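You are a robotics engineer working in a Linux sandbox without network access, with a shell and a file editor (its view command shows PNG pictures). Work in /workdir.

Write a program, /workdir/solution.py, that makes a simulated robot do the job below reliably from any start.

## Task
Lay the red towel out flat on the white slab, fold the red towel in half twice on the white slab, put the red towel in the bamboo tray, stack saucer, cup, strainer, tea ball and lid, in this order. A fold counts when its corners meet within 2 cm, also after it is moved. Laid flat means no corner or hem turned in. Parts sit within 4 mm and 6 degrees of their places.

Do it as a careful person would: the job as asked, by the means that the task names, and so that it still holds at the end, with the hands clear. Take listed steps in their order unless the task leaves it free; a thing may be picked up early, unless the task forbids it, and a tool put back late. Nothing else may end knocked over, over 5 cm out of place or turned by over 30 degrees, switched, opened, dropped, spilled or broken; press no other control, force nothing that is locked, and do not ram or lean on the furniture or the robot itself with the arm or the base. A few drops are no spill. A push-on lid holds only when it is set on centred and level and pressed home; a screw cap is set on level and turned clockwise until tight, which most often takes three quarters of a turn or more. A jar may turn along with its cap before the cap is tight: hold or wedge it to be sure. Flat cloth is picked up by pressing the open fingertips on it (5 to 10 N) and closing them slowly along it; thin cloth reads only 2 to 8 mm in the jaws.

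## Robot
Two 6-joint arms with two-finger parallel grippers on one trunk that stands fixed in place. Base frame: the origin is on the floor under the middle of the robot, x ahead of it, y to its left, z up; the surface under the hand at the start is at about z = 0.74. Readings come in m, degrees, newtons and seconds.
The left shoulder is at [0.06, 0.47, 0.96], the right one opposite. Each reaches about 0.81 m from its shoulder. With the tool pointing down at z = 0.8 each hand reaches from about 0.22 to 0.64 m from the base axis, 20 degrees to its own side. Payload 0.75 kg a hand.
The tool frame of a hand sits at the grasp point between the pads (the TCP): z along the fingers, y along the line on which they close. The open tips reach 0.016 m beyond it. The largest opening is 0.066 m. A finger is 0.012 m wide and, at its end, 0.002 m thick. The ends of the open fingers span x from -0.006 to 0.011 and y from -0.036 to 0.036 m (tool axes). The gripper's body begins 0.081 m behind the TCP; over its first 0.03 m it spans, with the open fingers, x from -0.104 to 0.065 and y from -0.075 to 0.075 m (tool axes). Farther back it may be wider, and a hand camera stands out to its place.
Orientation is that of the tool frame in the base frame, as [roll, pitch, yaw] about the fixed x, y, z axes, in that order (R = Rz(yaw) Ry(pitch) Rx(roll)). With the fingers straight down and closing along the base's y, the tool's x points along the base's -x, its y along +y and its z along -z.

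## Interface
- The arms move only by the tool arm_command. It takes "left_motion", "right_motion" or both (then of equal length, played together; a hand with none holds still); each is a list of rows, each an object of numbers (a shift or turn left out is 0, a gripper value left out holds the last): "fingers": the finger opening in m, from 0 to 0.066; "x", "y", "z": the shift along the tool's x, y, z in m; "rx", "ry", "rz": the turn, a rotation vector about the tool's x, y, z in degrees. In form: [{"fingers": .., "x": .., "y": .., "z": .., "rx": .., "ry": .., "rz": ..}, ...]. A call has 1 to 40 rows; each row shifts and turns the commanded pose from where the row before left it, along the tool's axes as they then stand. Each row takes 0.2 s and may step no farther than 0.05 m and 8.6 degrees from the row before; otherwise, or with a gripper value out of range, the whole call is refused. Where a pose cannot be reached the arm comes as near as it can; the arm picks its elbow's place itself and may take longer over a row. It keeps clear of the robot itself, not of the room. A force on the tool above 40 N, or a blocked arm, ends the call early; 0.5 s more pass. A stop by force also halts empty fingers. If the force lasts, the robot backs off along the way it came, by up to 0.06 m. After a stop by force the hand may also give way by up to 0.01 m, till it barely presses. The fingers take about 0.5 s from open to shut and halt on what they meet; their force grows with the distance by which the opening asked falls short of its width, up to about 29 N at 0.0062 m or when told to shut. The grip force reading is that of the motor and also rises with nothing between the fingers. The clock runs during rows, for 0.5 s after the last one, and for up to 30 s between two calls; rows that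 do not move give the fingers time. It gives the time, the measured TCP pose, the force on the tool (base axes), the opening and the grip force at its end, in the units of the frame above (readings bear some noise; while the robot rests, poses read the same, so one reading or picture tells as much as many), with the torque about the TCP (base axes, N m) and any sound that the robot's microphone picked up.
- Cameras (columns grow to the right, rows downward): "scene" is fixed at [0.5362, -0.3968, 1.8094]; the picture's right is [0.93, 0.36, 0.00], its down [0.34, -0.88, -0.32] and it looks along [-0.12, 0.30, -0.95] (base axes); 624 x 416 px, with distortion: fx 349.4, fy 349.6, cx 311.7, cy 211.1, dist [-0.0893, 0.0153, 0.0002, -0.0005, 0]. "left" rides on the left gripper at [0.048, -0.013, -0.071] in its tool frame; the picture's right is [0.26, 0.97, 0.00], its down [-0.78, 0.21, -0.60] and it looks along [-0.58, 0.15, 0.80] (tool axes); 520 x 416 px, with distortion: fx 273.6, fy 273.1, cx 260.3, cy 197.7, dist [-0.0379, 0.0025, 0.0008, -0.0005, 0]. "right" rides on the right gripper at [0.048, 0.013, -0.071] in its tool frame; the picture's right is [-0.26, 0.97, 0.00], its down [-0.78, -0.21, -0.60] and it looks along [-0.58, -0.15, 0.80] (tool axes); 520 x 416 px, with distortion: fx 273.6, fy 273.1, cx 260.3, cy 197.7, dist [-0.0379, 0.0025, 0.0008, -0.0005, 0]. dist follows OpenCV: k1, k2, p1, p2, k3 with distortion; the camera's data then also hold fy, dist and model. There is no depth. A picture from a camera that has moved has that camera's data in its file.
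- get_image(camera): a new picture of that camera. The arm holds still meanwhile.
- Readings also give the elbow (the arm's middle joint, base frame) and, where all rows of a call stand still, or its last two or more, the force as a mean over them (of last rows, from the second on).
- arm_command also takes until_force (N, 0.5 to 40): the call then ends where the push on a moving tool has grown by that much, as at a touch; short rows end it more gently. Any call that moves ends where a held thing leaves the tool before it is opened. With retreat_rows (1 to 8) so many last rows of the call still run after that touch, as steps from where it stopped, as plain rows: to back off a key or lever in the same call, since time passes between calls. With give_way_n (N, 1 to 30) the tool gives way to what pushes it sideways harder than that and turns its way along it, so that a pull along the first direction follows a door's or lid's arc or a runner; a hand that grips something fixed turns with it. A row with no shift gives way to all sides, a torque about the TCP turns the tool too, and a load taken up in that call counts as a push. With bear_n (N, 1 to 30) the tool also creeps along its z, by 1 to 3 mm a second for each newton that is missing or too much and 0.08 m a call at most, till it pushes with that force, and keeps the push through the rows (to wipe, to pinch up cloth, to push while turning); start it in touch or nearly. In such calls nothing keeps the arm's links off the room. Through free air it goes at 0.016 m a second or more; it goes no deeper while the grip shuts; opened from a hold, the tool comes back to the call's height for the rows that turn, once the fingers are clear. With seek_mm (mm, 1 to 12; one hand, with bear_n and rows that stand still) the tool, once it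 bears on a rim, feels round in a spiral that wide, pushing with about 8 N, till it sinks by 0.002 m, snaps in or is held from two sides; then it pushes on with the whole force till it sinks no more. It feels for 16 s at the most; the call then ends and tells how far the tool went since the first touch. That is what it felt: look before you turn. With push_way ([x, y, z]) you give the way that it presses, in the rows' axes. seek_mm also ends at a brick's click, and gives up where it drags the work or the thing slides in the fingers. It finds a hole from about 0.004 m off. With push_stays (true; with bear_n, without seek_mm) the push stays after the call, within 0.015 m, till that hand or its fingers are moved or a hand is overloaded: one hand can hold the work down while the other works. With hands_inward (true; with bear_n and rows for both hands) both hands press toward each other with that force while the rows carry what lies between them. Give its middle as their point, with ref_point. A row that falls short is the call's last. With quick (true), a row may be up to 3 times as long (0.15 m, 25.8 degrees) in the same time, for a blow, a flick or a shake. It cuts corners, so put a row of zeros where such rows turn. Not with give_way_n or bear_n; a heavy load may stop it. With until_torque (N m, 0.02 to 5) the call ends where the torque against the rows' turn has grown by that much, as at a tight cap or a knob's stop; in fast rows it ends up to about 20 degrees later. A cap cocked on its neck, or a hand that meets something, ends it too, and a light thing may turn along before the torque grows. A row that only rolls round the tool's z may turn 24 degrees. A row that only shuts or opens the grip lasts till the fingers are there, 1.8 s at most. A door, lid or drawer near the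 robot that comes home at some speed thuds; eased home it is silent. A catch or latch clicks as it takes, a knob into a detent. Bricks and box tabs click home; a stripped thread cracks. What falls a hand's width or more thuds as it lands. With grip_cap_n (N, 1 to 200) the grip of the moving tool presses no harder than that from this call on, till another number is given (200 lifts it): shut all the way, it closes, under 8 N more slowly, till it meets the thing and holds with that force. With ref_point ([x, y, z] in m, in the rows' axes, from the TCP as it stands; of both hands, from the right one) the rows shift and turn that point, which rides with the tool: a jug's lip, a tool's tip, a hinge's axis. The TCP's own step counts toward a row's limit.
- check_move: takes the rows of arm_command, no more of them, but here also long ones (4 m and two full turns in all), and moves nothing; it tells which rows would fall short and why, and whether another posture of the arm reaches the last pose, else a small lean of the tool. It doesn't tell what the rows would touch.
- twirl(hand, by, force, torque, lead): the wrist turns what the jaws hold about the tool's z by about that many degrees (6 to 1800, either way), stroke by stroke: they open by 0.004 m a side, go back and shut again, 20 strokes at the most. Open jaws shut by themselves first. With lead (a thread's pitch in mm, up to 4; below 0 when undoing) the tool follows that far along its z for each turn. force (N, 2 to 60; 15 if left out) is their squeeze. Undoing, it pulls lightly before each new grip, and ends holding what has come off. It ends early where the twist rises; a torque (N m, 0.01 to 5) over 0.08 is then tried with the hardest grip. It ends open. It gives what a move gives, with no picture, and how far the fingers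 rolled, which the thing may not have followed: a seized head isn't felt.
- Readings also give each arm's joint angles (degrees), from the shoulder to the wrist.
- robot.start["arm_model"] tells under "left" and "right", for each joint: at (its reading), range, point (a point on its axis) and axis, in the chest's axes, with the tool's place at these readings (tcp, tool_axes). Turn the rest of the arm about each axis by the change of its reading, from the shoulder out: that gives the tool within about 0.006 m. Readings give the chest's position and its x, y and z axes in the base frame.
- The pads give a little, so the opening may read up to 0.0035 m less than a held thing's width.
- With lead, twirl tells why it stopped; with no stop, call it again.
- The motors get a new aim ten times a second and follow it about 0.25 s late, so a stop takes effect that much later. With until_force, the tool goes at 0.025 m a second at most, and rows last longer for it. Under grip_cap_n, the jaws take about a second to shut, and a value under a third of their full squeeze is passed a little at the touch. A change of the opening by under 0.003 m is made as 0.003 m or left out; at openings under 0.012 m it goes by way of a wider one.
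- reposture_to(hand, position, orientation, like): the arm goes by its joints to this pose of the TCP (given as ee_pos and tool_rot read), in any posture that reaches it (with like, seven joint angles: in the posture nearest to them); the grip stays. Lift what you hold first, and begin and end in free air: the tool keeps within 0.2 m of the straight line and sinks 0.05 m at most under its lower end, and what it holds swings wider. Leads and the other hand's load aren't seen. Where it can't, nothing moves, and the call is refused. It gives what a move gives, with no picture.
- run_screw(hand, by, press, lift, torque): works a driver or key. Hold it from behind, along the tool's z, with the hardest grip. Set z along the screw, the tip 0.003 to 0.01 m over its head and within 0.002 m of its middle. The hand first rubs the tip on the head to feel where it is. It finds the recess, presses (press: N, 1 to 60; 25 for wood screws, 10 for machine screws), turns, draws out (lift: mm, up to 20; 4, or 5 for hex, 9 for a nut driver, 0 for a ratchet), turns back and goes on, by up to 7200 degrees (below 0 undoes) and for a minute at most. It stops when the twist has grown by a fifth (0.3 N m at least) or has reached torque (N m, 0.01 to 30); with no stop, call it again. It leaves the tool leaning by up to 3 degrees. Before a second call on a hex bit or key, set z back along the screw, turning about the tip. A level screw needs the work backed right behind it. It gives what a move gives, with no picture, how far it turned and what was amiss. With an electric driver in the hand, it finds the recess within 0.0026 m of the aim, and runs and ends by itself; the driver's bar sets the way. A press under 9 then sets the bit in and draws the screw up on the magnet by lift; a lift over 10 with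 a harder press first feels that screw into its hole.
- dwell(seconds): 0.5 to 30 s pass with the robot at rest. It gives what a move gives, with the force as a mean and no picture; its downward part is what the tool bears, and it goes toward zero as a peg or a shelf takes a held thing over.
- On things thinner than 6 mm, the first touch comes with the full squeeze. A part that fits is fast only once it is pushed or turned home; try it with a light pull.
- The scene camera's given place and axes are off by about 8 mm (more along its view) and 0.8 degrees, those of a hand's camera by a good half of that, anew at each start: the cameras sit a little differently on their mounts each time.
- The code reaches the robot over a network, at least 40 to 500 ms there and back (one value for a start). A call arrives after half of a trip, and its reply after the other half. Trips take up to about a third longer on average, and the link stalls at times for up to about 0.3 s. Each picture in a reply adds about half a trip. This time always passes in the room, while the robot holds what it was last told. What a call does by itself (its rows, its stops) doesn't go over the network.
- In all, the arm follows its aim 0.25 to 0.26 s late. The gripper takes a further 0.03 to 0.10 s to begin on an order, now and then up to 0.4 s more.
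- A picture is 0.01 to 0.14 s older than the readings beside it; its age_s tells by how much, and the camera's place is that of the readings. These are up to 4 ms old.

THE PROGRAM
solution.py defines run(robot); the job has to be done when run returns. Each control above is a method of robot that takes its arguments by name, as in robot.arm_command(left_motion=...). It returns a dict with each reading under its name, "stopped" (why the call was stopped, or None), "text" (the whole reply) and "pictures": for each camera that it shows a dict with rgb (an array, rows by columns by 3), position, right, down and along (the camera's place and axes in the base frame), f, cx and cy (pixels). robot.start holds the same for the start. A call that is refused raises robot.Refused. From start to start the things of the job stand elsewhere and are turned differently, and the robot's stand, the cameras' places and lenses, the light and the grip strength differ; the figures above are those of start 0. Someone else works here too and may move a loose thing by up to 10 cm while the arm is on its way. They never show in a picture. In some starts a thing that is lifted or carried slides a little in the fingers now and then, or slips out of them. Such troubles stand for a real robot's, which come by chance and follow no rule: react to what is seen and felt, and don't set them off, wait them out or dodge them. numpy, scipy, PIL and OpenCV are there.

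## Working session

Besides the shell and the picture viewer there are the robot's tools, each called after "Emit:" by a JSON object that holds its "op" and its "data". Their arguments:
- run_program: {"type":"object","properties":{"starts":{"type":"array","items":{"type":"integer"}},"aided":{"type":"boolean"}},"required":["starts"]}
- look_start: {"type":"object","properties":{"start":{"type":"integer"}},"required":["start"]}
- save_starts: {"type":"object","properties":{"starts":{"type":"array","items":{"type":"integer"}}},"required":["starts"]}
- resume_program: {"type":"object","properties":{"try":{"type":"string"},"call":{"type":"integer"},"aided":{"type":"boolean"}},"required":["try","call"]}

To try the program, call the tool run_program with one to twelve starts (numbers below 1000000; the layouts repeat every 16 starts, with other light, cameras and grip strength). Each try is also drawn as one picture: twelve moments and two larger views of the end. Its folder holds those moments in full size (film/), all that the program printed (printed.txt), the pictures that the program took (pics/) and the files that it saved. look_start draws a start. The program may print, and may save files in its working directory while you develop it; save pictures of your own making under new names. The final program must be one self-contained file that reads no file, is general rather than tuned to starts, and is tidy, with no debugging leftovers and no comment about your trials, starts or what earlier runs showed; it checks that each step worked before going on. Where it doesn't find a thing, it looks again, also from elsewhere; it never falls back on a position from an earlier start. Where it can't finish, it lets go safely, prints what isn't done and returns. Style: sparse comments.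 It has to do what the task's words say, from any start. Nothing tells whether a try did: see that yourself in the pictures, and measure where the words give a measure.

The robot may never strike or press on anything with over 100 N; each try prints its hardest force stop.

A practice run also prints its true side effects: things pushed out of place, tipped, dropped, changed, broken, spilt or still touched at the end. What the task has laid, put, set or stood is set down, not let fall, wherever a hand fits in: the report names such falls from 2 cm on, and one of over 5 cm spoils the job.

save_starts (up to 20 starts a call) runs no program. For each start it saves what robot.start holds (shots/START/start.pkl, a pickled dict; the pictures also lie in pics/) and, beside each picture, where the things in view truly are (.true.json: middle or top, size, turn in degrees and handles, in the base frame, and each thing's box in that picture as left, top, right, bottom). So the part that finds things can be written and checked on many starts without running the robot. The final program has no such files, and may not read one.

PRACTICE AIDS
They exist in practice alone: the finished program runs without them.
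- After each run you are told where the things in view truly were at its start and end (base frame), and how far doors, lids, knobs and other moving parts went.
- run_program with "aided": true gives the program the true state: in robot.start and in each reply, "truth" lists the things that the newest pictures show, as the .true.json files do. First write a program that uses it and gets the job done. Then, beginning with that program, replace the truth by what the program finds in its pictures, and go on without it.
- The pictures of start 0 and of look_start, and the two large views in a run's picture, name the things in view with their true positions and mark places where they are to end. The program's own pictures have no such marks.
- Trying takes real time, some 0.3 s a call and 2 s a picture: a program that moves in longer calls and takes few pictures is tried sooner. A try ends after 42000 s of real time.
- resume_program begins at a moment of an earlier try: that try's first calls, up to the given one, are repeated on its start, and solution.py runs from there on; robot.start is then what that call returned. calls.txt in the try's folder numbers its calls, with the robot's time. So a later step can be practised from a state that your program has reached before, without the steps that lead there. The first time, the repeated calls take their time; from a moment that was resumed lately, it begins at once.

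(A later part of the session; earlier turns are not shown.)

```bash
cd /workdir && cat src/flat.py src/tray.py src/e62.py src/e63.py
```

```text
# ---------------------------------------------------------------- laying the towel flat

DIAGONAL = float(np.hypot(LONG, SHORT))
BLUNT = np.array([113.0, 120, 120, 113])


def lane(rig):
    """Where the middle between the hands keeps clear of the tea things."""
    return min(rig.slab[1] - 0.02, rig.border - 0.25, 0.02)


def near_hem(rig):
    return max(rig.slab[0] - 0.195, 0.275)


def end_of(rig, top, way):
    """The cloth's farthest point that way with room for a hand, and the way into the cloth from there."""
    cloth = top.points
    free = cloth[has_room(rig, cloth)]
    if not len(free):
        raise Slip
    point = free[np.argmax(free @ way)]
    return point, unit(cloth[np.linalg.norm(cloth - point, axis=1) < 0.045].mean(0) - point)


def straddling(rig, h, p, inward):
    """A pose with the fingertips level, on both sides of the line from p inward as nearly as the arm can."""
    p = at(p, rig.table)
    off = wrap(heading(inward) - h.bearing(p), 180)
    for share in np.linspace(1, 0, 10):
        yaw = h.bearing(p) + share * off
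        tilt = h.tilt_for(p, yaw)
        if tilt is not None and abs(tilt) <= (20 if share else 46):
            return p, tool(yaw, tilt)
    raise Slip


def take_open_corner(rig, top):
    """Grips a corner that lies open to view. Gives the hand, or None."""
    def handy(c, h):
        return has_room(rig, c.point) and dist(c.point + BITE * c.inward, h.shoulder) < 0.69

    for guess in [c for c in find_corners(top) if handy(c, nearer_hand(rig, c.point))][:3]:
        h = nearer_hand(rig, guess.point)
        park(rig, [other(rig, h)])
        for c in find_corners(hover(rig, {h: guess.point + BITE * guess.inward})[h]):
            if c.flaw < 1.2 and handy(c, h):
                if pinch(rig, {h: straddling(rig, h, c.point + (BITE + c.ear / 2) * c.inward, c.inward)}):
                    return h
                let_go(rig, [h])
                break


def take_end(rig, h, guess, way):
    """Grips the cloth at its farthest point that way."""
    for bite in (BITE, BITE + 0.01, BITE + 0.02):
        for _ in range(4):
            point, inward = end_of(rig, hover(rig, {h: guess})[h], way)
            guess, moved = point, dist(point, guess)
            if moved < 0.03:
                break
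        print('   end', point[:2], from_corner(rig, point)) #D
        if pinch(rig, {h: straddling(rig, h, point + bite * inward, inward)}):
            return
        let_go(rig, [h])
    raise Slip


def take_near_end(rig, top):
    way = unit([-1.0, -0.2, 0])
    point = end_of(rig, top, way)[0]
    h = nearer_hand(rig, point)
    park(rig, [other(rig, h)])
    take_end(rig, h, point, way)
    return h


def take_top_layer(rig, top):
    """A pinch on top of folded cloth takes one layer alone, here near the packet's open corner."""
    point, inward = end_of(rig, top, direction(30))
    spot = point + 0.052 * inward
    h, in_tray = nearer_hand(rig, spot), rig.slab[1] - spot[1] > 0.33
    Ridge(rig, spot, h.bearing(spot) - 90, {h: 0.0}).take(0.005 + 0.006 * in_tray)
    return h


def hang_length(rig, h):
    """How far the towel hangs down from this hand, as the other hand sees it."""
    watcher = other(rig, h)
    rig.go({watcher: carry(watcher, [0.36, 0.4 * watcher.side, rig.table + 0.24], 35, -100 * watcher.side)})
    view, drops = rig.look(watcher), np.arange(0.1, 0.5, 0.003)
    pixels = view.pixels(h.tip - drops[:, None, None] * UP + np.arange(-0.12, 0.12, 0.003)[:, None] * direction(0))
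    red = (redness(sample(view.rgb.astype(np.float32), pixels) / view.white) > 0.25) & view.within(pixels)
    patches, count = ndimage.label(ndimage.binary_dilation(ndimage.binary_opening(red), iterations=3))
    return drops[(patches == 1 + np.bincount(patches.ravel())[1:].argmax()).any(1)].max() if count else 0.3


def trail(rig, h):
    """Lets the towel hang out from the hand, and draws its tail out on the table. Gives its length, the tail's likely place and its way."""
    near = np.array([nearest_x(rig) + 0.02, min(-0.14 * h.side, rig.border - 0.06), rig.table])
    far = at([near[0] + 0.235, min(near[1] + 0.3 * h.side, rig.border - 0.08)], rig.table)
    draw(rig, [{h: carry(h, p, tilt)} for p, tilt in ((at(h.tip, max(h.tip[2], rig.table + 0.15)), 15),
                                                      (at((h.tip + near) / 2, rig.table + 0.47), 35), (near + 0.49 * UP, 45))])
    length = np.clip(hang_length(rig, h) + 0.02, 0.22, DIAGONAL - BITE)
    print('  hangs %.3f' % length, lowest(rig, h)) #D
    draw(rig, [{h: carry(h, near + share * (far - near) + (length - sunk) * UP, tilt)} for share, sunk, tilt in
               ((0, -0.02, 45), (0.32, 0.025, 40), (0.74, 0.1, 35), (1, 0.18, 30))], step=0.02)
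    return length, near + np.interp(length, (0.22, 0.35), (0.55, 0.37)) * (far - near), unit(near - far)


def abreast(rig, x, height, width, tilt):
    return {h: carry(h, [x, lane(rig) + h.side * width / 2, rig.table + height], tilt, -50 * h.side) for h in rig.hands}


def stretch(rig, height, least, most, by_way_of=()):
    """Draws the towel taut between the hands. Gives their distance."""
    x = nearest_x(rig) + 0.275
    raised = {h: carry(h, at(h.tip, max(h.tip[2], rig.table + 0.14)), 10) for h in rig.hands}
    draw(rig, [raised] + [abreast(rig, x - back, height + rise, least, tilt) for back, rise, tilt in (*by_way_of, (0, 0, 35))], step=0.025)
    for width in np.arange(least + 0.02, most + 0.001, 0.02):
        draw(rig, [abreast(rig, x, height, width, 35)], step=0.006, free=False)
        if width - dist(rig.left.tip, rig.right.tip) > 0.014:
            break
    print('  taut %.3f' % dist(rig.left.tip, rig.right.tip), held_corners(rig)) #D
    return dist(rig.left.tip, rig.right.tip)


def swing_down(rig, x, height, width):
    """Swings the towel that hangs from this height onto the table so that it trails, and draws it toward the robot up to x."""
    draw(rig, [abreast(rig, x + 0.24, height + rise, width, 35) for rise in (0.015, 0)], rest=4)
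    draw(rig, [abreast(rig, x + ahead, height - drop, width, tilt) for ahead, drop, tilt in
               ((0.31, -0.003, 35), (0.375, -0.006, 35), (0.26, 0.055, 30), (0.165, 0.145, 20), (0.115, 0.2, 15))], step=0.15, turn=20, quick=True)
    draw(rig, [abreast(rig, x + ahead, low, width + 0.004, tilt) for ahead, low, tilt in ((0.05, 0.04, 10), (0, 0.013, 3))], step=0.018)


def take_diagonal(rig, h):
    """Hung up by any point, the towel has a corner lowest. The hands take that in turn till they hold a diagonal, and lay it down."""
    for turn in range(6):
        length, tail, way = trail(rig, h)
        if length < 0.32:
            put_down_at = carry(h, at(h.tip, rig.table + 0.03))
            draw(rig, [{h: put_down_at}])
            let_go(rig, [h])
            tail = end_of(rig, stand_back(rig), way)[0]
            h = nearer_hand(rig, tail - [0, 0.08 * h.side, 0])
            take_end(rig, h, tail, way)
            continue
        take_end(rig, other(rig, h), tail, way)
        width = stretch(rig, 0.27, 0.34 if length > 0.4 else 0.26, 0.44, ((0.19, -0.06, 20), (0.25, 0.03, 25)))
        draw(rig, [abreast(rig, nearest_x(rig) + ahead, height, width - 0.01, tilt) for ahead, height, tilt in
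                   ((0.315, 0.23, 35), (0.235, 0.16, 30), (0.075, 0.05, 10), (0.015, 0.015, 0))], step=0.02)
        if width > DIAGONAL - 0.06 - 0.012 * turn:
            return
        let_go(rig, [h])
        park(rig, [h])
        h = other(rig, h)
    raise Slip


def peak_way(h):
    return unit([1.0, 0.6 * h.side, 0])


def take_long_edge(rig):
    """Laid down by its diagonal the towel has two peaks. The stripes tell the upper one, which the hand on its side takes."""
    top = overview(rig)
    middle = at((rig.left.tip + rig.right.tip) / 2, top.origin[2])
    grain = top.grain(middle + np.mgrid[0.05:0.125:0.002, -0.045:0.045:0.002, 0:1].reshape(3, -1).T)[0]
    peaks = {h: end_of(rig, top, peak_way(h))[0] for h in rig.hands}
    h = min(peaks, key=lambda h: abs(wrap(grain - heading(peaks[h] - other(rig, h).tip), 90)))
    let_go(rig, [h])
    take_end(rig, h, peaks[h], peak_way(h))


def lay_out(rig):
    swing_down(rig, near_hem(rig) + 0.025, 0.297, stretch(rig, 0.33, 0.28, 0.38) - 0.011)
    let_go(rig, rig.hands)


def sweep(rig, h, origin, yaw, pin, path, gap):
    """One hand holds the towel down at pin while this one's fingertips graze it along the same threads.

    Places are (way from origin toward yaw, way to this hand's side, height)."""
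    holder = other(rig, h)

    def pose(hand, place, lift=0.0):
        p = at(origin + place[0] * direction(yaw) + place[1] * direction(yaw + 90 * h.side), rig.table + place[2] + lift)
        p[:2] = max(p[0], 0.272), min(p[1], rig.border - 0.035)
        if hand is holder:
            return p, hand.lean(p, 0.3 * hand.bearing(p) - 63 * hand.side, 30), gap if pin[0] == 0 else 0.036
        along_hem = path[0][0] == path[1][0]
        R = tool(yaw - 90 * h.side, np.interp(place[1], (0.04, 0.19), (25, -10))) if along_hem else tool(yaw + 25 * h.side)
        return p, h.ease(p, R, 2), gap

    rig.go({holder: pose(holder, pin, 0.08), h: pose(h, path[0], 0.08)})
    rig.go({holder: pose(holder, pin), h: pose(h, path[0], 0.012)}, step=0.014, free=False)
    rig.go({holder: pose(holder, pin)}, rest=1, press=9)
    rig.go({h: [pose(h, place) for place in path]}, step=0.012, free=False)
    print('  swept', h.name, len(path), ((holder.tip - pose(holder, pin)[0]) * 1000).round(1), ((h.tip - h.goal[0]) * 1000).round(1)) #D
    rig.go({holder: pose(holder, pin, 0.08), h: pose(h, path[-1], 0.08)})


def sweep_out(rig, sheet, k, height):
    """Sweeps along the long hem over corner k, out over the left (4) or right side (5), or out over the near hem (6)."""
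    print('  HEM', k) #D
    if k < 4:
        side = 3 if k in (0, 3) else 1
        (middle, way), inside, end = sheet.lines[side], 0.026 * (2 - side), LONG / 2 + max(sheet.lack[side], 0) / 2 + 0.01
        if side == 1:
            middle, way = sheet.lines[3][0] - sheet.depth * direction(heading(sheet.lines[3][1]) - 90), sheet.lines[3][1]
        sweep(rig, rig.hands[k // 2], middle, heading(way) - 90, (inside, -0.13, 0), [(inside, 0.02 * side, height), (inside, end, height)], 0.036)
    elif k < 6:
        sweep(rig, rig.hands[k - 4], sheet.middle, sheet.yaw, (0, -0.12, 0), [(0, 0.06, height), (0, LONG / 2 + sheet.waist[1] / 2, height)], OPEN)
    else:
        (middle, way), start = sheet.lines[3], min(2 * (SHORT - sheet.depth) + 0.028, 0.09)
        sweep(rig, other(rig, nearer_hand(rig, middle)), middle, heading(way) - 90, (-0.026, -0.012, 0), [(start - SHORT, 0, height), (0.005 - SHORT, 0, height)], 0.06)


def inward_at(points, k):
    return unit(unit(points[k - 1] - points[k]) + unit(points[k - 3] - points[k]))


def close_corners(rig, guesses, pairs=((0, 3), (1, 2))):
    """Where the corners lie as seen from close by, and their angles: a curled or tucked one is blunt."""
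    points, angles = guesses.copy(), np.full(4, 180.0)
    for pair in pairs:
        tops = hover(rig, {h: guesses[k] + 0.015 * inward_at(guesses, k) for h, k in zip(rig.hands, pair)})
        for h, k in zip(rig.hands, pair):
            for line in sorted(tops[h].outlines(), key=len)[-1:]:
                end = int(np.argmin(line @ inward_at(guesses, k) + (np.linalg.norm(line - guesses[k], axis=1) > 0.045)))
                meeting = Corner(tops[h], line, end).point
                points[k] = meeting if dist(meeting, line[end]) < 0.02 else line[end]
                angles[k] = ndimage.minimum_filter1d(angles_of(line, 24), 11, mode='wrap')[end]
    t = truth(rig, reply=rig.seen); c = t and mine(rig, t['own_corners']) #D
    print('   angles', angles.round().tolist(), t and [((d - p) * 1000).round().astype(int).tolist() for p in points for d in [min(c, key=lambda d: dist(d, p))]]) #D
    return points, angles


def iron(rig, points, pair):
    """Strokes two corners flat with the outer fingertips, and bends them back against their curl."""
    def poses(*path):
        goals = {}
        for h, k in zip(rig.hands, pair):
            inward = inward_at(points, k)
            R = h.ease(points[k], tool(heading(inward) + 90 * h.side))
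            goals[h] = [(at(points[k] + (inside + gap / 2) * inward, rig.table + height), R, gap) for inside, height, gap in path]
        return goals

    rig.go(poses((0.04, 0.06, 0.05), (0.04, 0.012, 0.05)))
    rig.settle(rig.hands)
    rig.go(poses((0.024, 0.006, 0.05), (0.012, 0.003, 0.05), (0.005, 0.001, 0.05)), step=0.006, free=False)
    print('   iron', [((h.tip - h.goal[0]) * 1000).round(1) for h in rig.hands]) #D
    rig.go(poses((0.005, 0, 0.05), (0.005, 0, 0.05), (0.015, 0, 0.04)), press=2.5)
    rig.go(poses((0.015, 0.05, 0.04)), step=0.015)


def unskew(rig, points, skew):
    """Draws the towel out along its shorter diagonal, which is 2 * skew short of the one from the far left corner."""
    ends = dict(zip(rig.hands, (1, 3) if skew > 0 else (0, 2)))

    def poses(out, height):
        spots = {h: points[k] + 0.032 * inward_at(points, k) + out * unit(points[k] - points[k - 2]) for h, k in ends.items()}
        return {h: (*carry(h, at(p, rig.table + height)), 0.012) for h, p in spots.items()}

    for height, step in ((0.06, 0.03), (0.012, 0.03), (0, 0.005)):
        rig.go(poses(0, height), step=step, free=height > 0)
    rig.go(poses(0, 0), rest=1, press=3)
    before = dist(rig.left.tip, rig.right.tip)
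    for out in abs(skew) / 2 + np.arange(0.001, 0.012, 0.0012):
        rig.go(poses(out, 0), step=0.002, rest=1, press=3)
        if dist(rig.left.tip, rig.right.tip) - before > abs(skew) + 0.002:
            break
    print('   drawn %.1f of %.1f' % ((dist(rig.left.tip, rig.right.tip) - before) * 1000, out * 2000)); rig.look(None, 'drawn'); skew_now(rig, 'held', None) #D
    rig.go({h: (h.tip + 0.06 * UP,) for h in rig.hands}, step=0.015)


def square_up(rig, sheet):
    """Slides the towel to where both hands can work on it. Gives it as it lies then."""
    middle, yaw, _ = edge_between(*sheet.corners[[0, 3]])
    goal = at([near_hem(rig) + SHORT, lane(rig)], middle[2])
    if abs(yaw) > 11:
        slide(rig, (middle, yaw), (goal, 0.0), {h: (-0.11, 0.13 * h.side) for h in rig.hands})
        return Sheet(stand_back(rig))
    return pull(rig, sheet, goal - middle) if dist(middle, goal) > 0.035 else sheet


def onto_slab(rig, sheet):
    if abs(sheet.yaw) > 11 or abs(sheet.middle[0] - near_hem(rig) - SHORT / 2) > 0.035:
        sheet = square_up(rig, sheet)
    for _ in range(2):
        spots = (sheet.corners - rig.slab) @ about_z(rig.slab_yaw)
        room = at(np.array(SLAB) / 2 - 0.004, 1)
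        shift = np.maximum(-room - spots.min(0), 0) + np.minimum(room - spots.max(0), 0)
        shift[1] = min(shift[1], rig.border - 0.015 - sheet.corners[:, 1].max())
        if np.linalg.norm(shift) > 0.007:
            sheet = pull(rig, sheet, shift)
    return sheet


def lies_open(points, angles):
    short = np.tile([SHORT, LONG], 2) - np.linalg.norm(points - np.roll(points, -1, 0), axis=1)
    print('   short', (short * 1000).round()) #D
    return np.all(angles <= BLUNT) and short.max() < 0.013


def touch_up(rig, sheet):
    """Irons the corners of a towel that lies nearly flat, and draws it square. Gives the corners and their angles."""
    points, angles = close_corners(rig, sheet.corners)
    if np.all(angles <= BLUNT + [0, 18, 18, 0]):
        iron(rig, points, (1, 2))
        points, angles = close_corners(rig, points, ((1, 2), (0, 3)))
    if lies_open(points, angles):
        iron(rig, points, (0, 3))
        for pulls_left in (2, 1, 0):
            points, angles = close_corners(rig, points)
            skew = (dist(points[0], points[2]) - dist(points[1], points[3])) / 2
            skew_now(rig, 'shear', skew) #D
            if abs(skew) < 0.0035 or not pulls_left:
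                break
            unskew(rig, points, skew)
    return points, angles


def smooth(rig):
    """Sweeps out the worst corner or side, ever closer to the table, for as long as that helps. Gives the flat towel's corners, or None."""
    before, vain, patience, last = np.full(7, np.inf), np.zeros(7, int), [1, 2, 2, 1, 1, 1, 2], None
    for steps_left in range(9, -1, -1):
        sheet = Sheet(stand_back(rig))
        if sheet.share < (0.58 if last is None else 0.68) or abs(sheet.lack[3]) > 0.1:
            break
        sheet = onto_slab(rig, sheet) if sheet.share > 0.955 else square_up(rig, sheet)
        flaws = np.maximum(sheet.lack, 0) + 0.5 * sheet.dents
        faults = np.r_[flaws + np.roll(flaws, 1) + 0.001 * np.maximum(sheet.angles - 105, 0), [2 * sheet.waist[1]] * 2, 8 * (SHORT - 0.006 - sheet.depth)]
        if sheet.share > 0.955 and sheet.lack.max() < 0.025 and sheet.dents.max() < 0.022 and max(sheet.waist) < 0.013:
            points, angles = touch_up(rig, sheet)
            if lies_open(points, angles):
                overview(rig) #D
                return points
            if any(angles[k] > BLUNT[k] and vain[k] + (k == last) >= patience[k] for k in range(4)):
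                break
            faults[:4] += 0.06 * (angles > BLUNT)
        if last is not None:
            vain[last] += faults[last] > 0.8 * before[last]
        worth = faults * [0.7, 1, 1, 0.7, 1, 1, 1] * (vain < patience) * 0.7 ** vain
        last, before = int(worth.argmax()), faults
        if worth[last] < 0.45 * faults.max() or vain.sum() > 3 or not steps_left:
            break
        sweep_out(rig, sheet, last, 0.0008 if vain[last] else 0.002)


def turn_over(rig, sheet, floor=0.001):
    """Lays the towel out anew by its far hem. Folds and pleats fall out, and what was tucked under comes to lie on top."""
    points = close_corners(rig, sheet.corners, [(0, 3)])[0]
    ridge = across(rig, *(points[k] + 0.034 * unit(points[j] - points[k]) for k, j in ((0, 1), (3, 2))))
    print('TURN') #D
    ridge.take(floor)
    ridge.lead([(0, 0.04, 0), (-0.03, 0.15, 20), (-0.06, 0.25, 40)], 0.022)
    ridge.lay([0.348, lane(rig)], 180.0, 0.23, (52, 31, 20, ROLL))
    ridge.release()


def strip_in(top):
    """The towel, if it lies folded once."""
    box = box_of(top)
    side = max(box[1] - box[0], box[2] - box[1], key=np.linalg.norm)
    strip = Sheet(top, STRIP, wrap(heading(side) + 115, 180) - 25)
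    return strip if 0.85 < strip.share < 1.2 and np.abs(strip.lack).max() < 0.045 else None


def flatten(rig, folded):
    top = stand_back(rig)
    strip = folded and strip_in(top)
    if strip:
        if abs(strip.yaw) > 15:
            strip = turn_strip(rig, strip, at([near_hem(rig) + 0.15, lane(rig)], rig.table), 0.0)
        turn_over(rig, strip, 0.004)
    elif Sheet(top).share < 0.9 or not folded:
        take_diagonal(rig, take_top_layer(rig, top) if folded else take_open_corner(rig, top) or take_near_end(rig, top))
        take_long_edge(rig)
        lay_out(rig)
    for turns_left in range(3, -1, -1):
        corners = smooth(rig)
        if corners is not None:
            return corners
        sheet = Sheet(stand_back(rig))
        if sheet.share < 0.66 or abs(sheet.lack[3]) > 0.07 or not turns_left:
            raise Slip
        turn_over(rig, square_up(rig, sheet))


# ---------------------------------------------------------------- the tray

TRAY, WALL = (0.26, 0.2), 0.007


def find_box(top, mask, size):
    """Centre and heading of the rectangle of this size that mask fills best, and how well (1 at most)."""
    n = len(mask)
    inner = tuple(int(round(s / top.step)) | 1 for s in size[::-1])
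    outer = tuple(s + 2 * int(0.012 / top.step) for s in inner)
    best = (-1.0, None, 0.0)
    for steps in (np.arange(-88.0, 90, 4), np.arange(-3, 3.1, 0.5)):
        for yaw in best[2] + steps:
            M = cv2.getRotationMatrix2D((n / 2, n / 2), -yaw, 1)
            level = cv2.warpAffine(mask.astype(np.float32), M, (n, n))
            a, b = (cv2.boxFilter(level, -1, k, normalize=False, borderType=cv2.BORDER_CONSTANT) for k in (inner, outer))
            score = a / np.prod(inner) - 0.5 * (b - a) / (np.prod(outer) - np.prod(inner))
            if score.max() > best[0]:
                spot = np.argwhere(score > score.max() - 0.005).mean(0)
                best = (score.max(), top.places(cv2.invertAffineTransform(M) @ [spot[1], spot[0], 1]), yaw)
    return best[1], wrap(best[2] + 30, 180) - 30, best[0]


def tray_in(view, around):
    top = Top(view, around + 0.018 * UP, 0.4, 0.003)
    wood = top.seen & bamboo(cv2.GaussianBlur(top.rgb, (0, 0), 1))
    filled = ndimage.binary_fill_holes(top.shaped(wood | top.cloth, cv2.MORPH_CLOSE, 0.012))
    filled &= ndimage.distance_transform_edt(~top.shaped(wood, cv2.MORPH_OPEN, 0.009)) * top.step < 0.09
    centre, yaw, fit = find_box(top, np.where(top.seen, filled * (1 - 0.3 * top.cloth), 0.4), TRAY)
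    print('   tray', centre, yaw, round(fit, 2)) #D
    return (at(centre, around[2]), yaw) if fit > 0.55 else None


def find_tray(rig):
    """Centre of the tray and heading of its long side."""
    h, beside = rig.right, rig.slab - [0, 0.38, 0]
    rough = tray_in(rig.look(), beside)
    spots = [rough[0] if rough else beside, beside + [0.1, -0.12, 0], beside + [0, 0.15, 0]]
    for _ in range(6):
        spot = spots.pop(0)
        rig.go({h: (*carry(h, spot + [-0.08, 0, 0.33], 0, 0), OPEN)}, rest=1)
        found = tray_in(rig.look(h), spot)
        if found and dist(found[0], spot) < 0.04:
            return found
        spots = [found[0]] + spots if found else spots + [spot]
    raise Trouble('the tray was not found')


def slide_tray(rig, goal, within):
    """Draws the tray by the middle of its right rim to goal (centre, heading)."""
    h = rig.right
    for _ in range(5):
        now = find_tray(rig)
        if dist(now[0], goal[0]) < within and abs(now[1] - goal[1]) < 6:
            return
        stages = [[a + share * (b - a) for a, b in zip(now, goal)] for share in np.linspace(0, 1, 5)]
        (p, R), *path = [(c - (TRAY[1] - WALL) / 2 * direction(yaw + 90) + 0.011 * UP, tool(yaw)) for c, yaw in stages]
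        rig.go({h: [(p + 0.1 * UP, R, 0.036), (p + 0.03 * UP,)]})
        rig.settle([h], 0.003)
        rig.go({h: (p,)}, step=0.012, free=False)
        rig.fingers([h], 0)
        if 0.003 < h.gap < 0.012:
            rig.tray_home = rig.tray_home or now
            rig.go({h: [(p + 0.002 * UP, R) for p, R in path]}, step=0.02, turn=4, free=False)
        rig.fingers([h], 0.024)
        rig.go({h: (h.goal[0] + 0.1 * UP,)})
    raise Trouble('the tray could not be moved')


def aside(rig):
    """The tray's place while the towel is worked on."""
    return np.array([max(rig.slab[0] - 0.1, 0.36), min(-0.52, rig.slab[1] - 0.48), rig.table]), TOWARD

LIMIT = 560
_run = run
def run(robot):
    global RIG
    dog = threading.Timer(float(open('/workdir/dog.txt').read()), lambda: (save(start=robot.start, start0=rig.start0, state=keep(rig)), os._exit(3))); dog.daemon = True; dog.start()
    rig = RIG = Rig(robot); rig.start0 = robot.start
    try:
        _run(robot); rig.look(None, 'end')
        if robot.start.get('truth'): tea_report(rig)
    finally: save(start=robot.start, start0=rig.start0, state=keep(rig))

def job(rig):
    resume(rig, '166')
    strip = Sheet(stand_back(rig, 0.004), STRIP, ASLANT)
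    for off, v in variant():
        V.update(v)
        ridge = Ridge(rig, strip.middle + off * direction(strip.yaw - 90), strip.yaw - 90, {h: (0.024 - SHORT / 4) * h.side for h in rig.hands}, 34)
        start = ridge.middle
        layers(rig, 'spun', ridge.middle, ridge.yaw)
        ridge.pinch(0.045, 0.005, drift=True)
        print('RESULT', off, v, [h.gap for h in rig.hands])
        ridge.move([(0, 0.005, 0, w) for w in np.linspace(0.014, 0.045, 7)], press=PRESS)
        ridge.middle = start + 0.005 * direction(ridge.yaw - 90)
        ridge.move([(0, 0.005, 0, 0.045)], press=PRESS, step=0.01)
        ridge.move([(0, height, 0, 0.045) for height in (0.025, 0.07)], step=0.012)
        strip = Sheet(stand_back(rig, 0.004), STRIP, ASLANT)
```

```bash
cd /workdir && cat src/tea.py src/dev.py; sed -n 1,40p src/parts.py
```

```text
# ---------------------------------------------------------------- stacking the tea things

OVERVIEWS = [(0.25, 0.3, 0), (0.42, 0.24, 0), (0.4, 0.42, -30), (0.27, 0.16, 0), (0.5, 0.36, 0), (0.28, 0.44, 0)]
STAND = (0.185, 0.095)      # front of the robot's platform, and its top over the table


def hide(view, points):
    pixels = view.pixels(points)
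    pixels = pixels[pixels[:, 0] > -1e3]
    if len(pixels) > 2:
        cv2.fillConvexPoly(view.clear, cv2.convexHull(pixels.round().astype(np.int32)), 0)


def look_past(rig, h):
    """A view with the fingers masked as they stand, and with them what they hold, which is measured anew."""
    view = rig.look(h)
    tip, R = h.pose
    ends = np.array([[(x, y, z) for x in xs for y in (-0.001, thick)] for xs, thick, z in (((-0.007, 0.007), 0.003, 0.001), ((-0.028, 0.024), 0.034, -0.07))])
    view.clear[:] = 1
    for side in (-1, 1):
        hide(view, tip + (np.linspace(*ends, 15).reshape(-1, 3) + [0, h.gap / 2, 0]) * [1, side, 1] @ R.T)
    if h.load:
        part, foot, axis = h.load[0], tip + R @ h.load[1], R @ h.load[2]
        if part is not BALL:
            fits = [fit_rings([view], part, foot, axis, *doubt) for doubt in ((0.004, 0.0015, 0.2), (0.01, 0.004, 8.0))]
            fit = fits[int(np.nan_to_num(fits[1][2]) > np.nan_to_num(fits[0][2]) + 0.15)]
            if np.linalg.norm(fit[0] - foot) > 0.0025 or fit is fits[1] or not fit[2] > 0.55: print('   in hand', ((fit[0] - foot) * 1000).round(1), np.degrees(fit[1] - axis).round(1), np.round([f[2] for f in fits], 2), h.gap, off_truth(rig, part, *fit[:2])) #D
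            if fit[2] > 0.5:
                foot, axis = fit[:2]
                h.load = (part, R.T @ (foot - tip), R.T @ axis)
        hide(view, np.concatenate([foot + z * axis + (part.radius + 0.001) * ROUND @ upright(axis).T for z in (0, part.rings[0, 1])]))
    return view


def room(rig, h, tip, R, gap, but):
    """Least distance from the hand in this pose to the tea things, the table and the robot's platform."""
    centres, radii = h.balls(tip, R, gap)
    gaps = [np.hypot(np.maximum(centres[:, 0] - STAND[0], 0), np.maximum(centres[:, 2] - rig.table - STAND[1], 0)) - radii,
            (centres[:, 2] - radii - rig.table - BOARD_TOP)[radii > 0.012]]
    for part in PARTS:
        if part.foot is not None and part not in but:
            aside = np.linalg.norm(centres[:, :2] - part.foot[:2], axis=1) - part.radius
            gaps.append(np.hypot(np.maximum(aside, 0), np.maximum(centres[:, 2] - part.foot[2] - part.height, 0)) - radii)
    return float(np.concatenate(gaps).min())


def under(part):
    return [part] + (under(part.base) if part.base else [])


def seat_of(part):
    return at(part.base.foot, SAUCER.foot[2] + sum(p.seat for p in under(part)))


def gripping(part, foot, axis, yaw, tilt):
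    R = upright(axis) @ tool(yaw, tilt)
    return foot + part.grip[1] * axis + part.grip[2] * R[:, 2], R


def opening(part):
    return min(OPEN, part.grip[0] + 0.02)


def plan_grip(rig, h, part):
    """Yaw and tilt of the grip, and the yaw at the stack, that leave the most room and are nearest to upright."""
    def best_yaw(foot, axis, tilt, but):
        ways = []
        for off in range(-90, 91, 15):
            tip, R = gripping(part, foot, axis, h.bearing(foot) + off, tilt)
            poses = [tip, tip + 0.03 * UP + 0.02 * R[:, 0], tip + 0.06 * UP]
            if all(h.reaches(p, R, 1.5) for p in poses):
                free = min(room(rig, h, p, R, opening(part), but) for p in poses)
                ways.append((min(free, 0.012) + min(free, 0.002) * 4 - 4e-5 * abs(off), h.bearing(foot) + off))
        return max(ways, default=(-1, 0))

    plans = []
    for tilt in range(-9, 50, 3):
        (a, yaw), (b, yaw_there) = best_yaw(part.foot, part.axis, tilt, under(part) if stacked(part, 0.03) else [part]), best_yaw(seat_of(part), UP, tilt, under(part))
        plans.append((a + b - 2e-4 * abs(tilt), yaw, tilt, yaw_there))
    if max(plans)[0] < 0:
        raise Trouble(f'the {part.name} cannot be gripped where it is')
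    return max(plans)[1:]


def stacked(part, within):
    return part.base is not None and part.base.foot is not None and dist(part.foot, part.base.foot) < within


def seated(part, within):
    return stacked(part, within) and part.axis[2] > np.cos(np.radians(5)) and abs(part.foot[2] - seat_of(part)[2]) < 0.0035


def has(h, part):
    return -0.0055 < h.gap - part.grip[0] < 0.0025


def move(rig, h, path, **options):
    """Raises Slip if the hand loses its load on the way."""
    for _ in range(2):
        played = rig.go({h: path}, **options)
        if h.load and not has(h, h.load[0]):
            raise Slip
        if played or not h.load:
            break
        path = path[-2:]


def travel(rig, h, tip, R):
    """Up, across over all the tea things, and down."""
    now, R_now = h.goal
    gap, hanging = (None, np.linalg.norm(h.load[1])) if h.load else (OPEN, 0.0)
    height = max([p.foot[2] + p.height for p in PARTS if p.foot is not None] + [rig.table + 0.08]) + hanging + 0.03
    if dist(now, tip) < 0.04 and np.linalg.norm(turn_between(R_now, R)) < 0.3:
        move(rig, h, [(tip, R, gap)], step=0.02, rest=1)
    else:
        move(rig, h, [(at(now, max(now[2], height)), None, gap), (at(tip, max(tip[2], height)), R), (tip, R)], step=0.025, rest=1)


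def likeliest(rig, views, part, centre, half, in_turn=True):
    """The part's foot: on the table or the board, clear of the others, or in its seat if that is ready."""
    taken = [(p.foot, p.radius) for p in PARTS if p.foot is not None and p is not part]
    found = [spot(views, part, centre, (rig.table, rig.table + BOARD_TOP), taken, half)]
    if in_turn and part.base:
        foot, score = spot(views, part, seat_of(part), [seat_of(part)[2]], (), 0.07)
        found += [(foot, score)] * (foot is not None and dist(foot, seat_of(part)) < 0.025)
    if in_turn: print('   spot', part.name, found) #D
    return max(found, key=lambda f: f[1])[0]


def search(rig, h, parts, views=3):
    """Finds these parts in pictures from above."""
    seen = []
    for x, y, yaw in OVERVIEWS[:views]:
        travel(rig, h, np.array([x, y, rig.table + 0.3]), tool(yaw))
        seen.append(look_past(rig, h))
    for part in parts:
        part.foot, part.axis = None, UP
    for part in sorted(parts, key=[SAUCER, CUP, LID, STRAINER, BALL].index):
        part.foot = likeliest(rig, seen, part, (0.5, 0.3), 0.34, len(parts) == 1)


def inspect(rig, h, part, R=None):
    """A close look at the part where it was last seen. Gives the view if it is there, and updates its pose."""
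    for again in range(2):
        inside = part is BALL and stacked(part, 0.02)
        top = part.foot + (STRAINER.height if inside else part.height) * UP
        R = h.lean(top + 0.05 * UP) if R is None else R
        if h.load:
            tip = top + R @ [0.025, 0.08, -0.12]
        else:
            tip = top + R @ ([0.03, 0, -0.12] if part is SAUCER else [0, 0, -0.085] if inside else [0.012, 0, -0.07])
        travel(rig, h, at(tip, max(tip[2], rig.table + 0.18 * bool(h.load))), R)
        view = look_past(rig, h)
        if inside:
            part.foot = ball_in(view, seat_of(part))
            if part.foot is not None: print('   ball', ((part.foot - seat_of(part)) * 1000).round(1), off_truth(rig, part, part.foot, UP)) #D
            return None if part.foot is None else view
        levels = [seat_of(part)[2]] if stacked(part, 0.012) else sorted([rig.table, rig.table + BOARD_TOP], key=lambda z: abs(z - part.foot[2]))
        if part is BALL:
            levels = [rig.table + BOARD_TOP * on_board(view, part.foot)]
        foot, axis, support = measure([view], part, part.foot, levels[:1] if h.load and not again else levels)
        if not support > 0.75 or stacked(part, 0.02): print('   see', part.name, foot, 'tilt %.0f support %.2f' % (np.degrees(np.arccos(axis[2])), support), off_truth(rig, part, foot, axis)) #D
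        if support > 0.58:
            if not (h.load and dist(foot, part.foot) < 0.003):
                part.foot, part.axis = foot, axis
            return view
        guess = likeliest(rig, [view], part, part.foot, 0.15)
        if guess is None or dist(guess, part.foot) < 0.005:
            return None
        part.foot, part.axis = guess, UP


def locate(rig, h, part, R=None):
    for views in (0, 3, 6):
        if views:
            search(rig, h, [part], views)
        view = part.foot is not None and inspect(rig, h, part, R)
        if view:
            return view
    raise Trouble(f'the {part.name} was not found')


def pick(rig, h, part):
    """Grips and lifts the part, and gives the yaw for the hand at the stack; None if it has to be tried again."""
    yaw, tilt, yaw_there = plan_grip(rig, h, part)
    tip, R = gripping(part, part.foot, part.axis, yaw, tilt)
    wide = part.grip[0] > 0.05
    back = 0.02 * wide * unit(R[:, 0] - R[:, 0] @ part.axis * part.axis)
    travel(rig, h, tip + back + (part.height - part.grip[1] + part.grip[2] + 0.02) * part.axis, R)
    foot, _, support = fit_rings([look_past(rig, h)], part, part.foot, part.axis, 0.006, 0.0004, 0.4)
    if not support > 0.5:
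        print('   above', ((foot - part.foot) * 1000).round(1), round(support, 2)) #D
        return None
    tip = gripping(part, foot, part.axis, yaw, tilt)[0]
    rig.go({h: [(None, None, opening(part)), (tip + back, R)]}, step=0.008)
    if wide:
        rig.settle([h], 0.001, 4, 0.002)
        rig.go({h: (tip, R)}, step=0.006)
    rig.settle([h], 0.0015, 5, 0.001 if part is BALL else 0.002)
    rig.settle([h], 0.0022, 8, 0.0016 if part is BALL else 0.0025)
    e = h.tip - tip #D
    rig.fingers([h], 0, grip_cap_n=part.grip[3])
    print('   at grip', (e * 1000).round(1), 'tilt', tilt, 'gap', h.gap, rig.last[h.name + '_grip_force']) #D
    if not has(h, part):
        rig.fingers([h], opening(part))
        rig.go({h: (h.goal[0] + 0.05 * UP,)}, step=0.012)
        return None
    tip, R = h.pose
    pad = R.T @ (foot + part.grip[1] * part.axis - tip) * [1, 0, 1]
    h.load = (part, pad - part.grip[1] * R.T @ part.axis, R.T @ part.axis)
    part.home = foot
    move(rig, h, [(h.goal[0] + 0.03 * UP,)], step=0.01)
    part.foot = None
    return yaw_there


def holding(h, target, yaw):
    """The pose that holds the load level with its foot at target."""
    level = upright(h.goal[1] @ h.load[2]).T @ h.goal[1]
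    R = about_z(np.radians(yaw + 90 - heading(level[:, 1]))) @ level
    return target - R @ h.load[1], R


def place(rig, h, yaw, bias):
    """Lets the held part go just over its seat."""
    part = h.load[0]
    base, mouth = part.base, part.base.height - part.seat

    def over(height):
        return holding(h, seat_of(part) + bias + height * UP, yaw)

    for k in range(4):
        known = base.foot
        if k or dist(h.tip, known) > 0.015:
            locate(rig, h, base, over(0)[1])
        if dist(base.foot, known) > 0.003:
            print('   base moved', ((base.foot - known) * 1000).round(1)) #D
            yaw = yaw + h.bearing(base.foot) - h.bearing(known)
            for p in under(base)[1:]:
                p.foot = p.foot + at(base.foot - known, 0)
        travel(rig, h, *over(mouth + 0.012))
        foot, _, support = fit_rings([look_past(rig, h)], SAUCER, SAUCER.foot, UP, 0.004, 0.0004, 0.4)
        print('   low', ((foot - SAUCER.foot) * 1000).round(1), round(support, 2)) #D
        if not support < 0.15:
            break
        move(rig, h, [(h.goal[0] + 0.04 * UP,)])
    move(rig, h, [over(mouth + 0.004)], step=0.006)
    rig.settle([h], 0.001, 5, 0.002)
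    tip, R = over(0.004 if part is LID else 0.003)
    rim = seat_of(part)[2] + mouth
    tip[2] = {BALL: rim - 0.0125 + 0.012 * abs(R[2, 0]), STRAINER: rim + 0.002 + 0.006 * abs(R[2, 0])}.get(part, tip[2])
    move(rig, h, [(tip, R)], step=0.006)
    rig.settle([h], 0.0008 if part is CUP else 0.0012, 8, 0.002)
    rig.settle([h], 0.002, 6, 0.003)
    print('   down', ((h.tip - over(0)[0]) * 1000).round(1), h.force) #D
    rig.look(h, 'down') #D
    rig.fingers([h], min(OPEN, part.grip[0] + (0.0025 if part is BALL else 0.012)))
    if part is BALL:
        rig.fingers([h], 0.02)
    h.load, part.foot, part.axis = None, seat_of(part), UP
    rig.go({h: (tip + 0.04 * UP,)}, step=0.008)


def set_down(rig, h, spot):
    part = h.load[0]
    travel(rig, h, *holding(h, spot + 0.02 * UP, h.bearing(spot)))
    move(rig, h, [holding(h, spot + 0.001 * UP, h.bearing(spot))], step=0.006)
    rig.settle([h], 0.003, 4, 0.001)
    rig.fingers([h], min(part.grip[0] + 0.014, OPEN))
    h.load, part.foot = None, spot
    rig.go({h: (h.goal[0] + 0.04 * UP,)}, step=0.01)


def stack(rig):
    h = rig.left
    if not CUP.placed:
        search(rig, h, PARTS)
        locate(rig, h, SAUCER)
    vacant = []
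    for part in [p for p in PARTS[1:] if not p.placed]:
        print(part.name, rig.last['clock']) #D
        inward = at(SAUCER.foot - part.base.foot, 0)
        bias = unit(inward) * min(np.linalg.norm(inward), 0.001) * (part is STRAINER)
        for k in range(8):
            view = locate(rig, h, part)
            if part is CUP and stacked(CUP, 0.02):
                foot, _, support = fit_rings([view], SAUCER, SAUCER.foot, UP, 0.005, 0.0004, 0.4)
                SAUCER.foot = foot if support > 0.5 else SAUCER.foot
                print('   cup off', ((CUP.foot - SAUCER.foot) * 1000).round(1), round(support, 2)) #D
                bias = bias - 0.7 * at(CUP.foot - SAUCER.foot, 0) * seated(CUP, 0.004)
            if seated(part, {CUP: 0.0016 if k < 3 else 0.0033, BALL: 0.012}.get(part, 0.004)):
                part.placed = True
                break
            vacant += [part.foot] * (part in (CUP, STRAINER))
            try:
                yaw = pick(rig, h, part)
                spots = [p for p in vacant if all(q.foot is None or dist(p, q.foot) > q.radius + 0.04 for q in PARTS)]
                if yaw is not None and part is BALL and spots:
                    vacant = []     # set down once, the ball rocks onto its flat side and later lands without a leap
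                    set_down(rig, h, min(spots, key=lambda p: dist(p, h.shoulder)))
                    rig.look(h, 'rest0') #D
                    rig.robot.dwell(seconds=20)
                elif yaw is not None:
                    place(rig, h, yaw, bias)
            except Slip:
                print('   SLIP', h.gap, h.tip) #D
                h.load, part.foot, part.axis = None, seat_of(part) if dist(h.tip, seat_of(part)) < 0.02 else None, UP
        else:
            raise Trouble(f'the {part.name} is not in its place')

import pickle
np.set_printoptions(precision=4, suppress=True, linewidth=200)
LOG, MOVES = [], []
def truth(rig, name='red towel', reply=None):
    for t in (reply or rig.last).get('truth') or []:
        if t['name'] == name: return t
import sys
_look = Rig.look
def look(self, hand=None, tag=None):
    if tag is None:
        f, names = sys._getframe(1), []
        while f and len(names) < 8:
            if not f.f_code.co_name.startswith('<'): names.append(f.f_code.co_name)
            f = f.f_back
        tag = next(n for n in names if n not in ('overview', 'stand_back', 'hover', 'see_end', 'look_past'))
    else: names = ['']
    v = _look(self, hand); LOG[-1].update(p=v.p, R=v.R, tag=tag, table=self.table)
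    if names[0] == 'overview': tell(self, '%s #%d' % (tag, len(LOG) - 1))
    return v
Rig.look = look
def picture(self, cam):
    self.seen = self.robot.get_image(camera=cam); pic = self.seen['pictures'][cam]
    LOG.append(dict(tag='', cam=cam, pic=dict(pic, rgb=cv2.imencode('.jpg', pic['rgb'], [cv2.IMWRITE_JPEG_QUALITY, 93, cv2.IMWRITE_JPEG_SAMPLING_FACTOR, cv2.IMWRITE_JPEG_SAMPLING_FACTOR_444])[1]), truth=self.seen.get('truth'), q={h.name: h.q.copy() for h in self.hands}, gap={h.name: h.gap for h in self.hands}, off={h.name: h.offset.copy() for h in self.hands}, clock=self.last['clock'], call=len(MOVES)))
    return pic
Rig.picture = picture
_send = Rig.send
def send(self, tracks, **o):
    n = len(next(iter(tracks.values())))
    least = min(space(*(h.balls(*h.forward((tracks[h][k][0] if h in tracks else h.q) + h.offset), (tracks[h][k][1] if h in tracks else None) or h.gap) for h in self.hands)) for k in range(n - 1, -1, -2))
    if least < 0.012: print('!! hands %.0f mm apart' % (least * 1000), self.last['clock'])
    ok = _send(self, tracks, **o)
    MOVES.append({h.name: dict(aim=h.aim.copy(), goal=h.goal[0], order=h.order.copy(), q=h.q.copy(), F=h.force.copy(), gap=h.gap, moved=h in tracks, tip=h.tip) for h in self.hands} | dict(ok=ok, stopped=self.last['stopped'], clock=self.last['clock'], text=self.last['text'], n=len(next(iter(tracks.values()))), o=o))
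    if not ok and not o.get('until_force') and 'held thing' not in str(self.last['stopped']): print('!! call not played', self.last['clock'], self.last['stopped'], [l for l in self.last['text'].split('\n') if 'short' in l])
    return ok
Rig.send = send
def state(rig, tag, h=None):
    s = '%-8s t=%.0f ' % (tag, rig.last['clock'])
    for k in ([h] if h else rig.hands):
        s += '%s %s gap %.4f F %s | ' % (k.name[0], k.tip, k.gap, k.force)
    print(s)
def towel(rig, tag, show=True):
    rig.look(None, tag)
    t = truth(rig, reply=rig.seen)
    if t and show: print('  towel', tag, t['own_corners'], t['lies_open'], t['top_z'], {k: v for k, v in t.items() if k not in ('name', 'centre', 'corners', 'own_corners', 'lies_open', 'top_z', 'box')} or '')
    return t
def save(**extra):
    pickle.dump(dict(pics=LOG, moves=MOVES, **extra), open('log.pkl', 'wb'))

def mine(rig, p):
    s = np.array(truth(rig, 'white slab', rig.start0)['top'])
    return (np.array(p) - s) @ about_z(rig.slab_yaw).T + rig.slab
def corners_now(rig, tag, show=True):
    t = towel(rig, tag, False); c = mine(rig, t['own_corners'])
    if show: print('  towel', tag, (c * 1000).round().astype(int).tolist(), t['lies_open'], t['top_z'])
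    return c
def keep(rig):
    return dict(border=rig.border, table=rig.table, slab=rig.slab, slab_yaw=rig.slab_yaw, scene=rig.scene, hands={h.name: (h.offset, h.shift, h.mount, h.fingers) for h in rig.hands},
                white={h.name if h else 'scene': w for h, w in rig.white.items()})
def resume(rig, run):
    if len(run) == 3:
        import glob
        key = lambda st: np.round(st['pictures']['scene']['position'] if 'scene' in st.get('pictures', {}) else rig.robot.get_image(camera='scene')['pictures']['scene']['position'], 4).tolist()
        me = key({})
        run = next(d.split('/')[-2] for d in glob.glob(f'/workdir/runs/{run}_start*/log.pkl') if key(pickle.load(open(d, 'rb'))['start0']) == me)
    S = pickle.load(open(f'/workdir/runs/{run}/log.pkl', 'rb'))
    rig.start0 = S.get('start0', S['start']); S = S['state']
    rig.table, rig.slab, rig.slab_yaw, rig.scene = S['table'], S['slab'], S['slab_yaw'], S['scene']
    rig.white = {None: S['white']['scene']}; rig.border = S.get('border') or rig.slab[1] + 0.24
    for h in rig.hands:
        h.offset, h.shift, h.mount, h.fingers = S['hands'][h.name]; rig.white[h] = S['white'][h.name]

def run(robot):
    dog = threading.Timer(float(open('/workdir/dog.txt').read()), lambda: (save(start=robot.start, start0=rig.start0, state=keep(rig)), os._exit(3))); dog.daemon = True; dog.start()
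    rig = Rig(robot); rig.start0 = robot.start
    try: job(rig)
    except Trouble as e: print('TROUBLE', e)
    finally: save(start=robot.start, start0=rig.start0, state=keep(rig))

def variant():
    lines = open('/workdir/variant.txt').read().strip().split('\n')
    open('/workdir/variant.txt', 'w').write('\n'.join(lines[1:]) + '\n')
    print('VARIANT', lines[0]); return eval(lines[0])
def spreadof(rig, tag):
    t = towel(rig, tag, False); c = mine(rig, t['own_corners'])
    d = max(dist(a, b) for a in c for b in c)
    print('  %s spread %.0f' % (tag, d * 1000), ((c - at(c.mean(0), rig.table)) * 1000).round().astype(int).tolist(), 'at', c.mean(0)[:2].round(3), t['lies_open'], t['top_z'])
    return c, mine(rig, t['corners'])
def press_open(rig, hands, to=0.064, force=3):
    down = {h: h.aim for h in hands}
    rig.send({h: [(h.pushing(-force * UP), o) for o in np.linspace(0, to, int(to / 0.008) + 1)] for h in hands}, free=False)
    for h in hands: h.aim = down[h]
    rig.go({h: (h.goal[0] + 0.05 * UP,) for h in hands}, step=0.015)
def audit(rig, path, gap=0.01):
    L, R = rig.hands
    print('  audit', [('' if all(h.reaches(*p[h][:2], 1) for h in p) else 'X', round(space(*(h.balls(*p[h][:2], gap) for h in rig.hands)) * 1000),
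          round(min((b[0][:, 2] - b[1])[:14].min() - rig.table for b in (h.balls(*p[h][:2], gap) for h in rig.hands)) * 1000)) for p in path])
    return path
def true_tray(rig):
    rig.look(None, 'tray'); t = truth(rig, 'towel tray', rig.seen)
    return at(mine(rig, t['top']), rig.table), wrap(t['yaw'] + 90 + np.degrees(rig.slab_yaw), 180)
def off_truth(rig, part, foot, axis):
    t = truth(rig, {'saucer': 'green saucer', 'cup': 'green tea cup', 'strainer': 'tea strainer', 'tea ball': 'pressed tea ball', 'lid': 'green cup lid'}[part.name], rig.seen)
    return '' if not t else 'T%s t%d' % (((foot + axis * part.height / 2 - mine(rig, t['centre'])) * 1000).round(1), t['tilt'])
def tea_report(rig):
    T = {t['name']: t for d in LOG for t in d['truth'] or []}
    c = [np.array(T[n]['centre']) for n in ('green saucer', 'green tea cup', 'tea strainer', 'pressed tea ball', 'green cup lid')]
    print('TEA', [('%.1f' % (dist(c[a], c[b]) * 1000), '%.0f' % ((c[a][2] - c[b][2]) * 1000)) for a, b in ((1, 0), (2, 1), (3, 2), (4, 2))], rig.last['clock'])
import builtins, io
_out = open('mine.txt', 'w')
def print(*a, **k):
    builtins.print(*a, **k, file=_out); _out.flush()
    if str(a[0]).startswith(('TEA', 'TROUBLE', 'RESULT', 'Not done')): builtins.print(*a, **k)
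def tell(rig, tag):
    t = truth(rig, reply=rig.seen)
    if t: print('  [%s t=%.0f]' % (tag, rig.last['clock']), ((mine(rig, t['own_corners']) - rig.table * UP) * 1000).round().astype(int).tolist(), 'open', t['lies_open'], 'top', t['top_z'])
    return t

def from_corner(rig, p):
    t = truth(rig, reply=rig.seen)
    if not t: return ''
    d = np.linalg.norm(mine(rig, t['own_corners']) - p, axis=1); return 'T c%d %.0f' % (d.argmin(), d.min() * 1000)
def held_corners(rig):
    if not rig.robot.start.get('truth'): return ''
    rig.look(None, 'taut'); return [from_corner(rig, h.tip) for h in rig.hands]
import threading, os
def layers(rig, tag, origin, yaw, fresh=True):
    if not rig.robot.start.get('truth') and not rig.seen.get('truth'): return
    if fresh: rig.look(None, tag)
    t = truth(rig, reply=rig.seen)
    if not t: return print('  ', tag, 'hidden')
    c = mine(rig, t['own_corners']); A = np.array([direction(yaw), direction(yaw + 90), UP]).T
    f = lambda p: ((p - at(origin, rig.table)) @ A * 1000).round().astype(int).tolist()
    d = lambda a, b: round(np.linalg.norm(c[a] - c[b]) * 1000)
    print(tag, 't=%.0f' % rig.last['clock'], 'pairs', d(0, 1), d(2, 3), 'cross', d(0, 3), d(1, 2), 'all', max(d(a, b) for a in range(4) for b in range(4)), f(c), *(['hands', f(rig.left.tip), f(rig.right.tip), rig.left.gap, rig.right.gap] if fresh else []))
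    return max(v for v in (d(0, 1), d(2, 3), d(0, 3), d(1, 2), 1) if v < 300)
def close_look(rig, tag, middle, yaw, width):
    spots = {h: at(middle + 0.015 * direction(yaw) + h.side * max(width / 2, 0.1) * direction(yaw + 90), rig.table + 0.09) for h in rig.hands}
    rig.go({h: (h.goal[0], h.ease(h.goal[0], tool(yaw)), OPEN) for h in rig.hands}, turn=7)
    rig.go({h: (p, h.ease(p, tool(yaw)), OPEN) for h, p in spots.items()}, rest=1)
    for h in rig.hands: rig.look(h, tag)
def pile(rig, tag, yaw, fresh=True):
    if not rig.robot.start.get('truth') and not rig.seen.get('truth'): return
    if fresh: rig.look(None, tag)
    t = truth(rig, reply=rig.seen)
    if t:
        c = mine(rig, t['own_corners']); layers(rig, tag, c.mean(0), yaw, False); print('      at', (c.mean(0)[:2] * 1000).round(), 'top', t['top_z'], 'gap', rig.right.gap)
def lowest(rig, h):
    t = truth(rig, reply=rig.seen)
    return t and 'T %.3f' % (h.tip[2] - mine(rig, t['own_corners'])[:, 2].min())
def sides(rig, sheet):
    if dist(*sheet.corners[[0, 3]]) < 0.3: return
    ps = {h: (sheet.corners[k], tool(-90 * h.side + 20 * h.side, 35)) for h, k in zip(rig.hands, (0, 3))}
    rig.go({h: (p - 0.06 * R[:, 2] + 0.02 * UP, h.ease(p, R), OPEN) for h, (p, R) in ps.items() if h is rig.right})
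    rig.look(rig.right, 'side')

def fold_views(rig, sheet, floor):
    c = sheet.corners
    if dist(*c[[0, 3]]) > 0.3: hover(rig, {h: c[k] + 0.015 * inward_at(c, k) for h, k in zip(rig.hands, (0, 3))})
    else:
        h = nearer_hand(rig, c[1]); hover(rig, {h: c[1] + 0.015 * inward_at(c, 1)})
    park(rig)
def skew_now(rig, tag, skew):
    t = truth(rig, reply=rig.seen); T = ''
    if t:
        c = mine(rig, t['own_corners']); c = [c[np.argmax(c @ direction(a))] for a in (45, 135, 225, 315)]
        T = '(%.0f)' % (500 * (dist(c[0], c[2]) - dist(c[1], c[3])))
    print('  ', tag, ('%.0f' % (skew * 1000) if skew else '') + T)
import traceback
LIMIT = 9e9
def failed(rig):
    print('FAILED', repr(sys.exc_info()[1]), [l.split(' in ')[-1] + l.split(',')[1][5:] for l in traceback.format_exc().split('\n') if 'File' in l][1:], rig.last['clock'])


# ---------------------------------------------------------------- seeing the tea things

BOARD_TOP = 0.01
ROUND = np.array([direction(a) for a in range(0, 360, 6)])


class Part:
    """A round thing. Its rings are (radius, height over the foot, thickness, side on which green lies: 1 inside, -1 outside, 0 any).

    grip is (width, height, how far the fingertips go past it, force); seat is the foot's height over that of the part it stands in."""

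    def __init__(self, name, radius, height, rings, grip=None, base=None, seat=0.0):
        self.name, self.radius, self.height, self.rings = name, radius, height, np.array(rings)
        self.grip, self.base, self.seat = grip, base, seat
        self.foot, self.home, self.axis, self.placed = None, None, UP, False


def tea_set():
    saucer = Part('saucer', 0.051, 0.0145, [(0.0504, 0.0145, 0.003, 1), (0.0272, 0.012, 0, 0)])
    cup = Part('cup', 0.031, 0.066, [(0.0273, 0.066, 0, -1), (0.031, 0.066, 0, 0)], (0.062, 0.06, 0.012, 22), saucer, 0.005)
    strainer = Part('strainer', 0.0314, 0.043, [(0.0314, 0.043, 0.002, 0), (0.0231, 0.043, 0, 0)], (0.0628, 0.042, 0.006, 12), cup, 0.0255)
    ball = Part('tea ball', 0.013, 0.026, [(0.0123, 0.0113, 0, 0)], (0.026, 0.0113, 0.004, 6), strainer, 0.002)
    lid = Part('lid', 0.032, 0.033, [(0.0322, 0.01, 0.003, 0), (0.0083, 0.031, 0, 0)], (0.017, 0.024, 0.007, 22), strainer, 0.036)
    return saucer, cup, strainer, ball, lid


PARTS = SAUCER, CUP, STRAINER, BALL, LID = tea_set()


def greenness(rgb):
    r, g, b = np.moveaxis(rgb, -1, 0)
    return (g - np.maximum(r, b)) / (g + 0.1)


def likeness(top, part):
    """How much the surroundings of each point look like this part from above, and how much of them is seen."""
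    def mean(image, inner, outer):
        r = np.hypot(*np.mgrid[-32:33, -32:33]) * top.step
```

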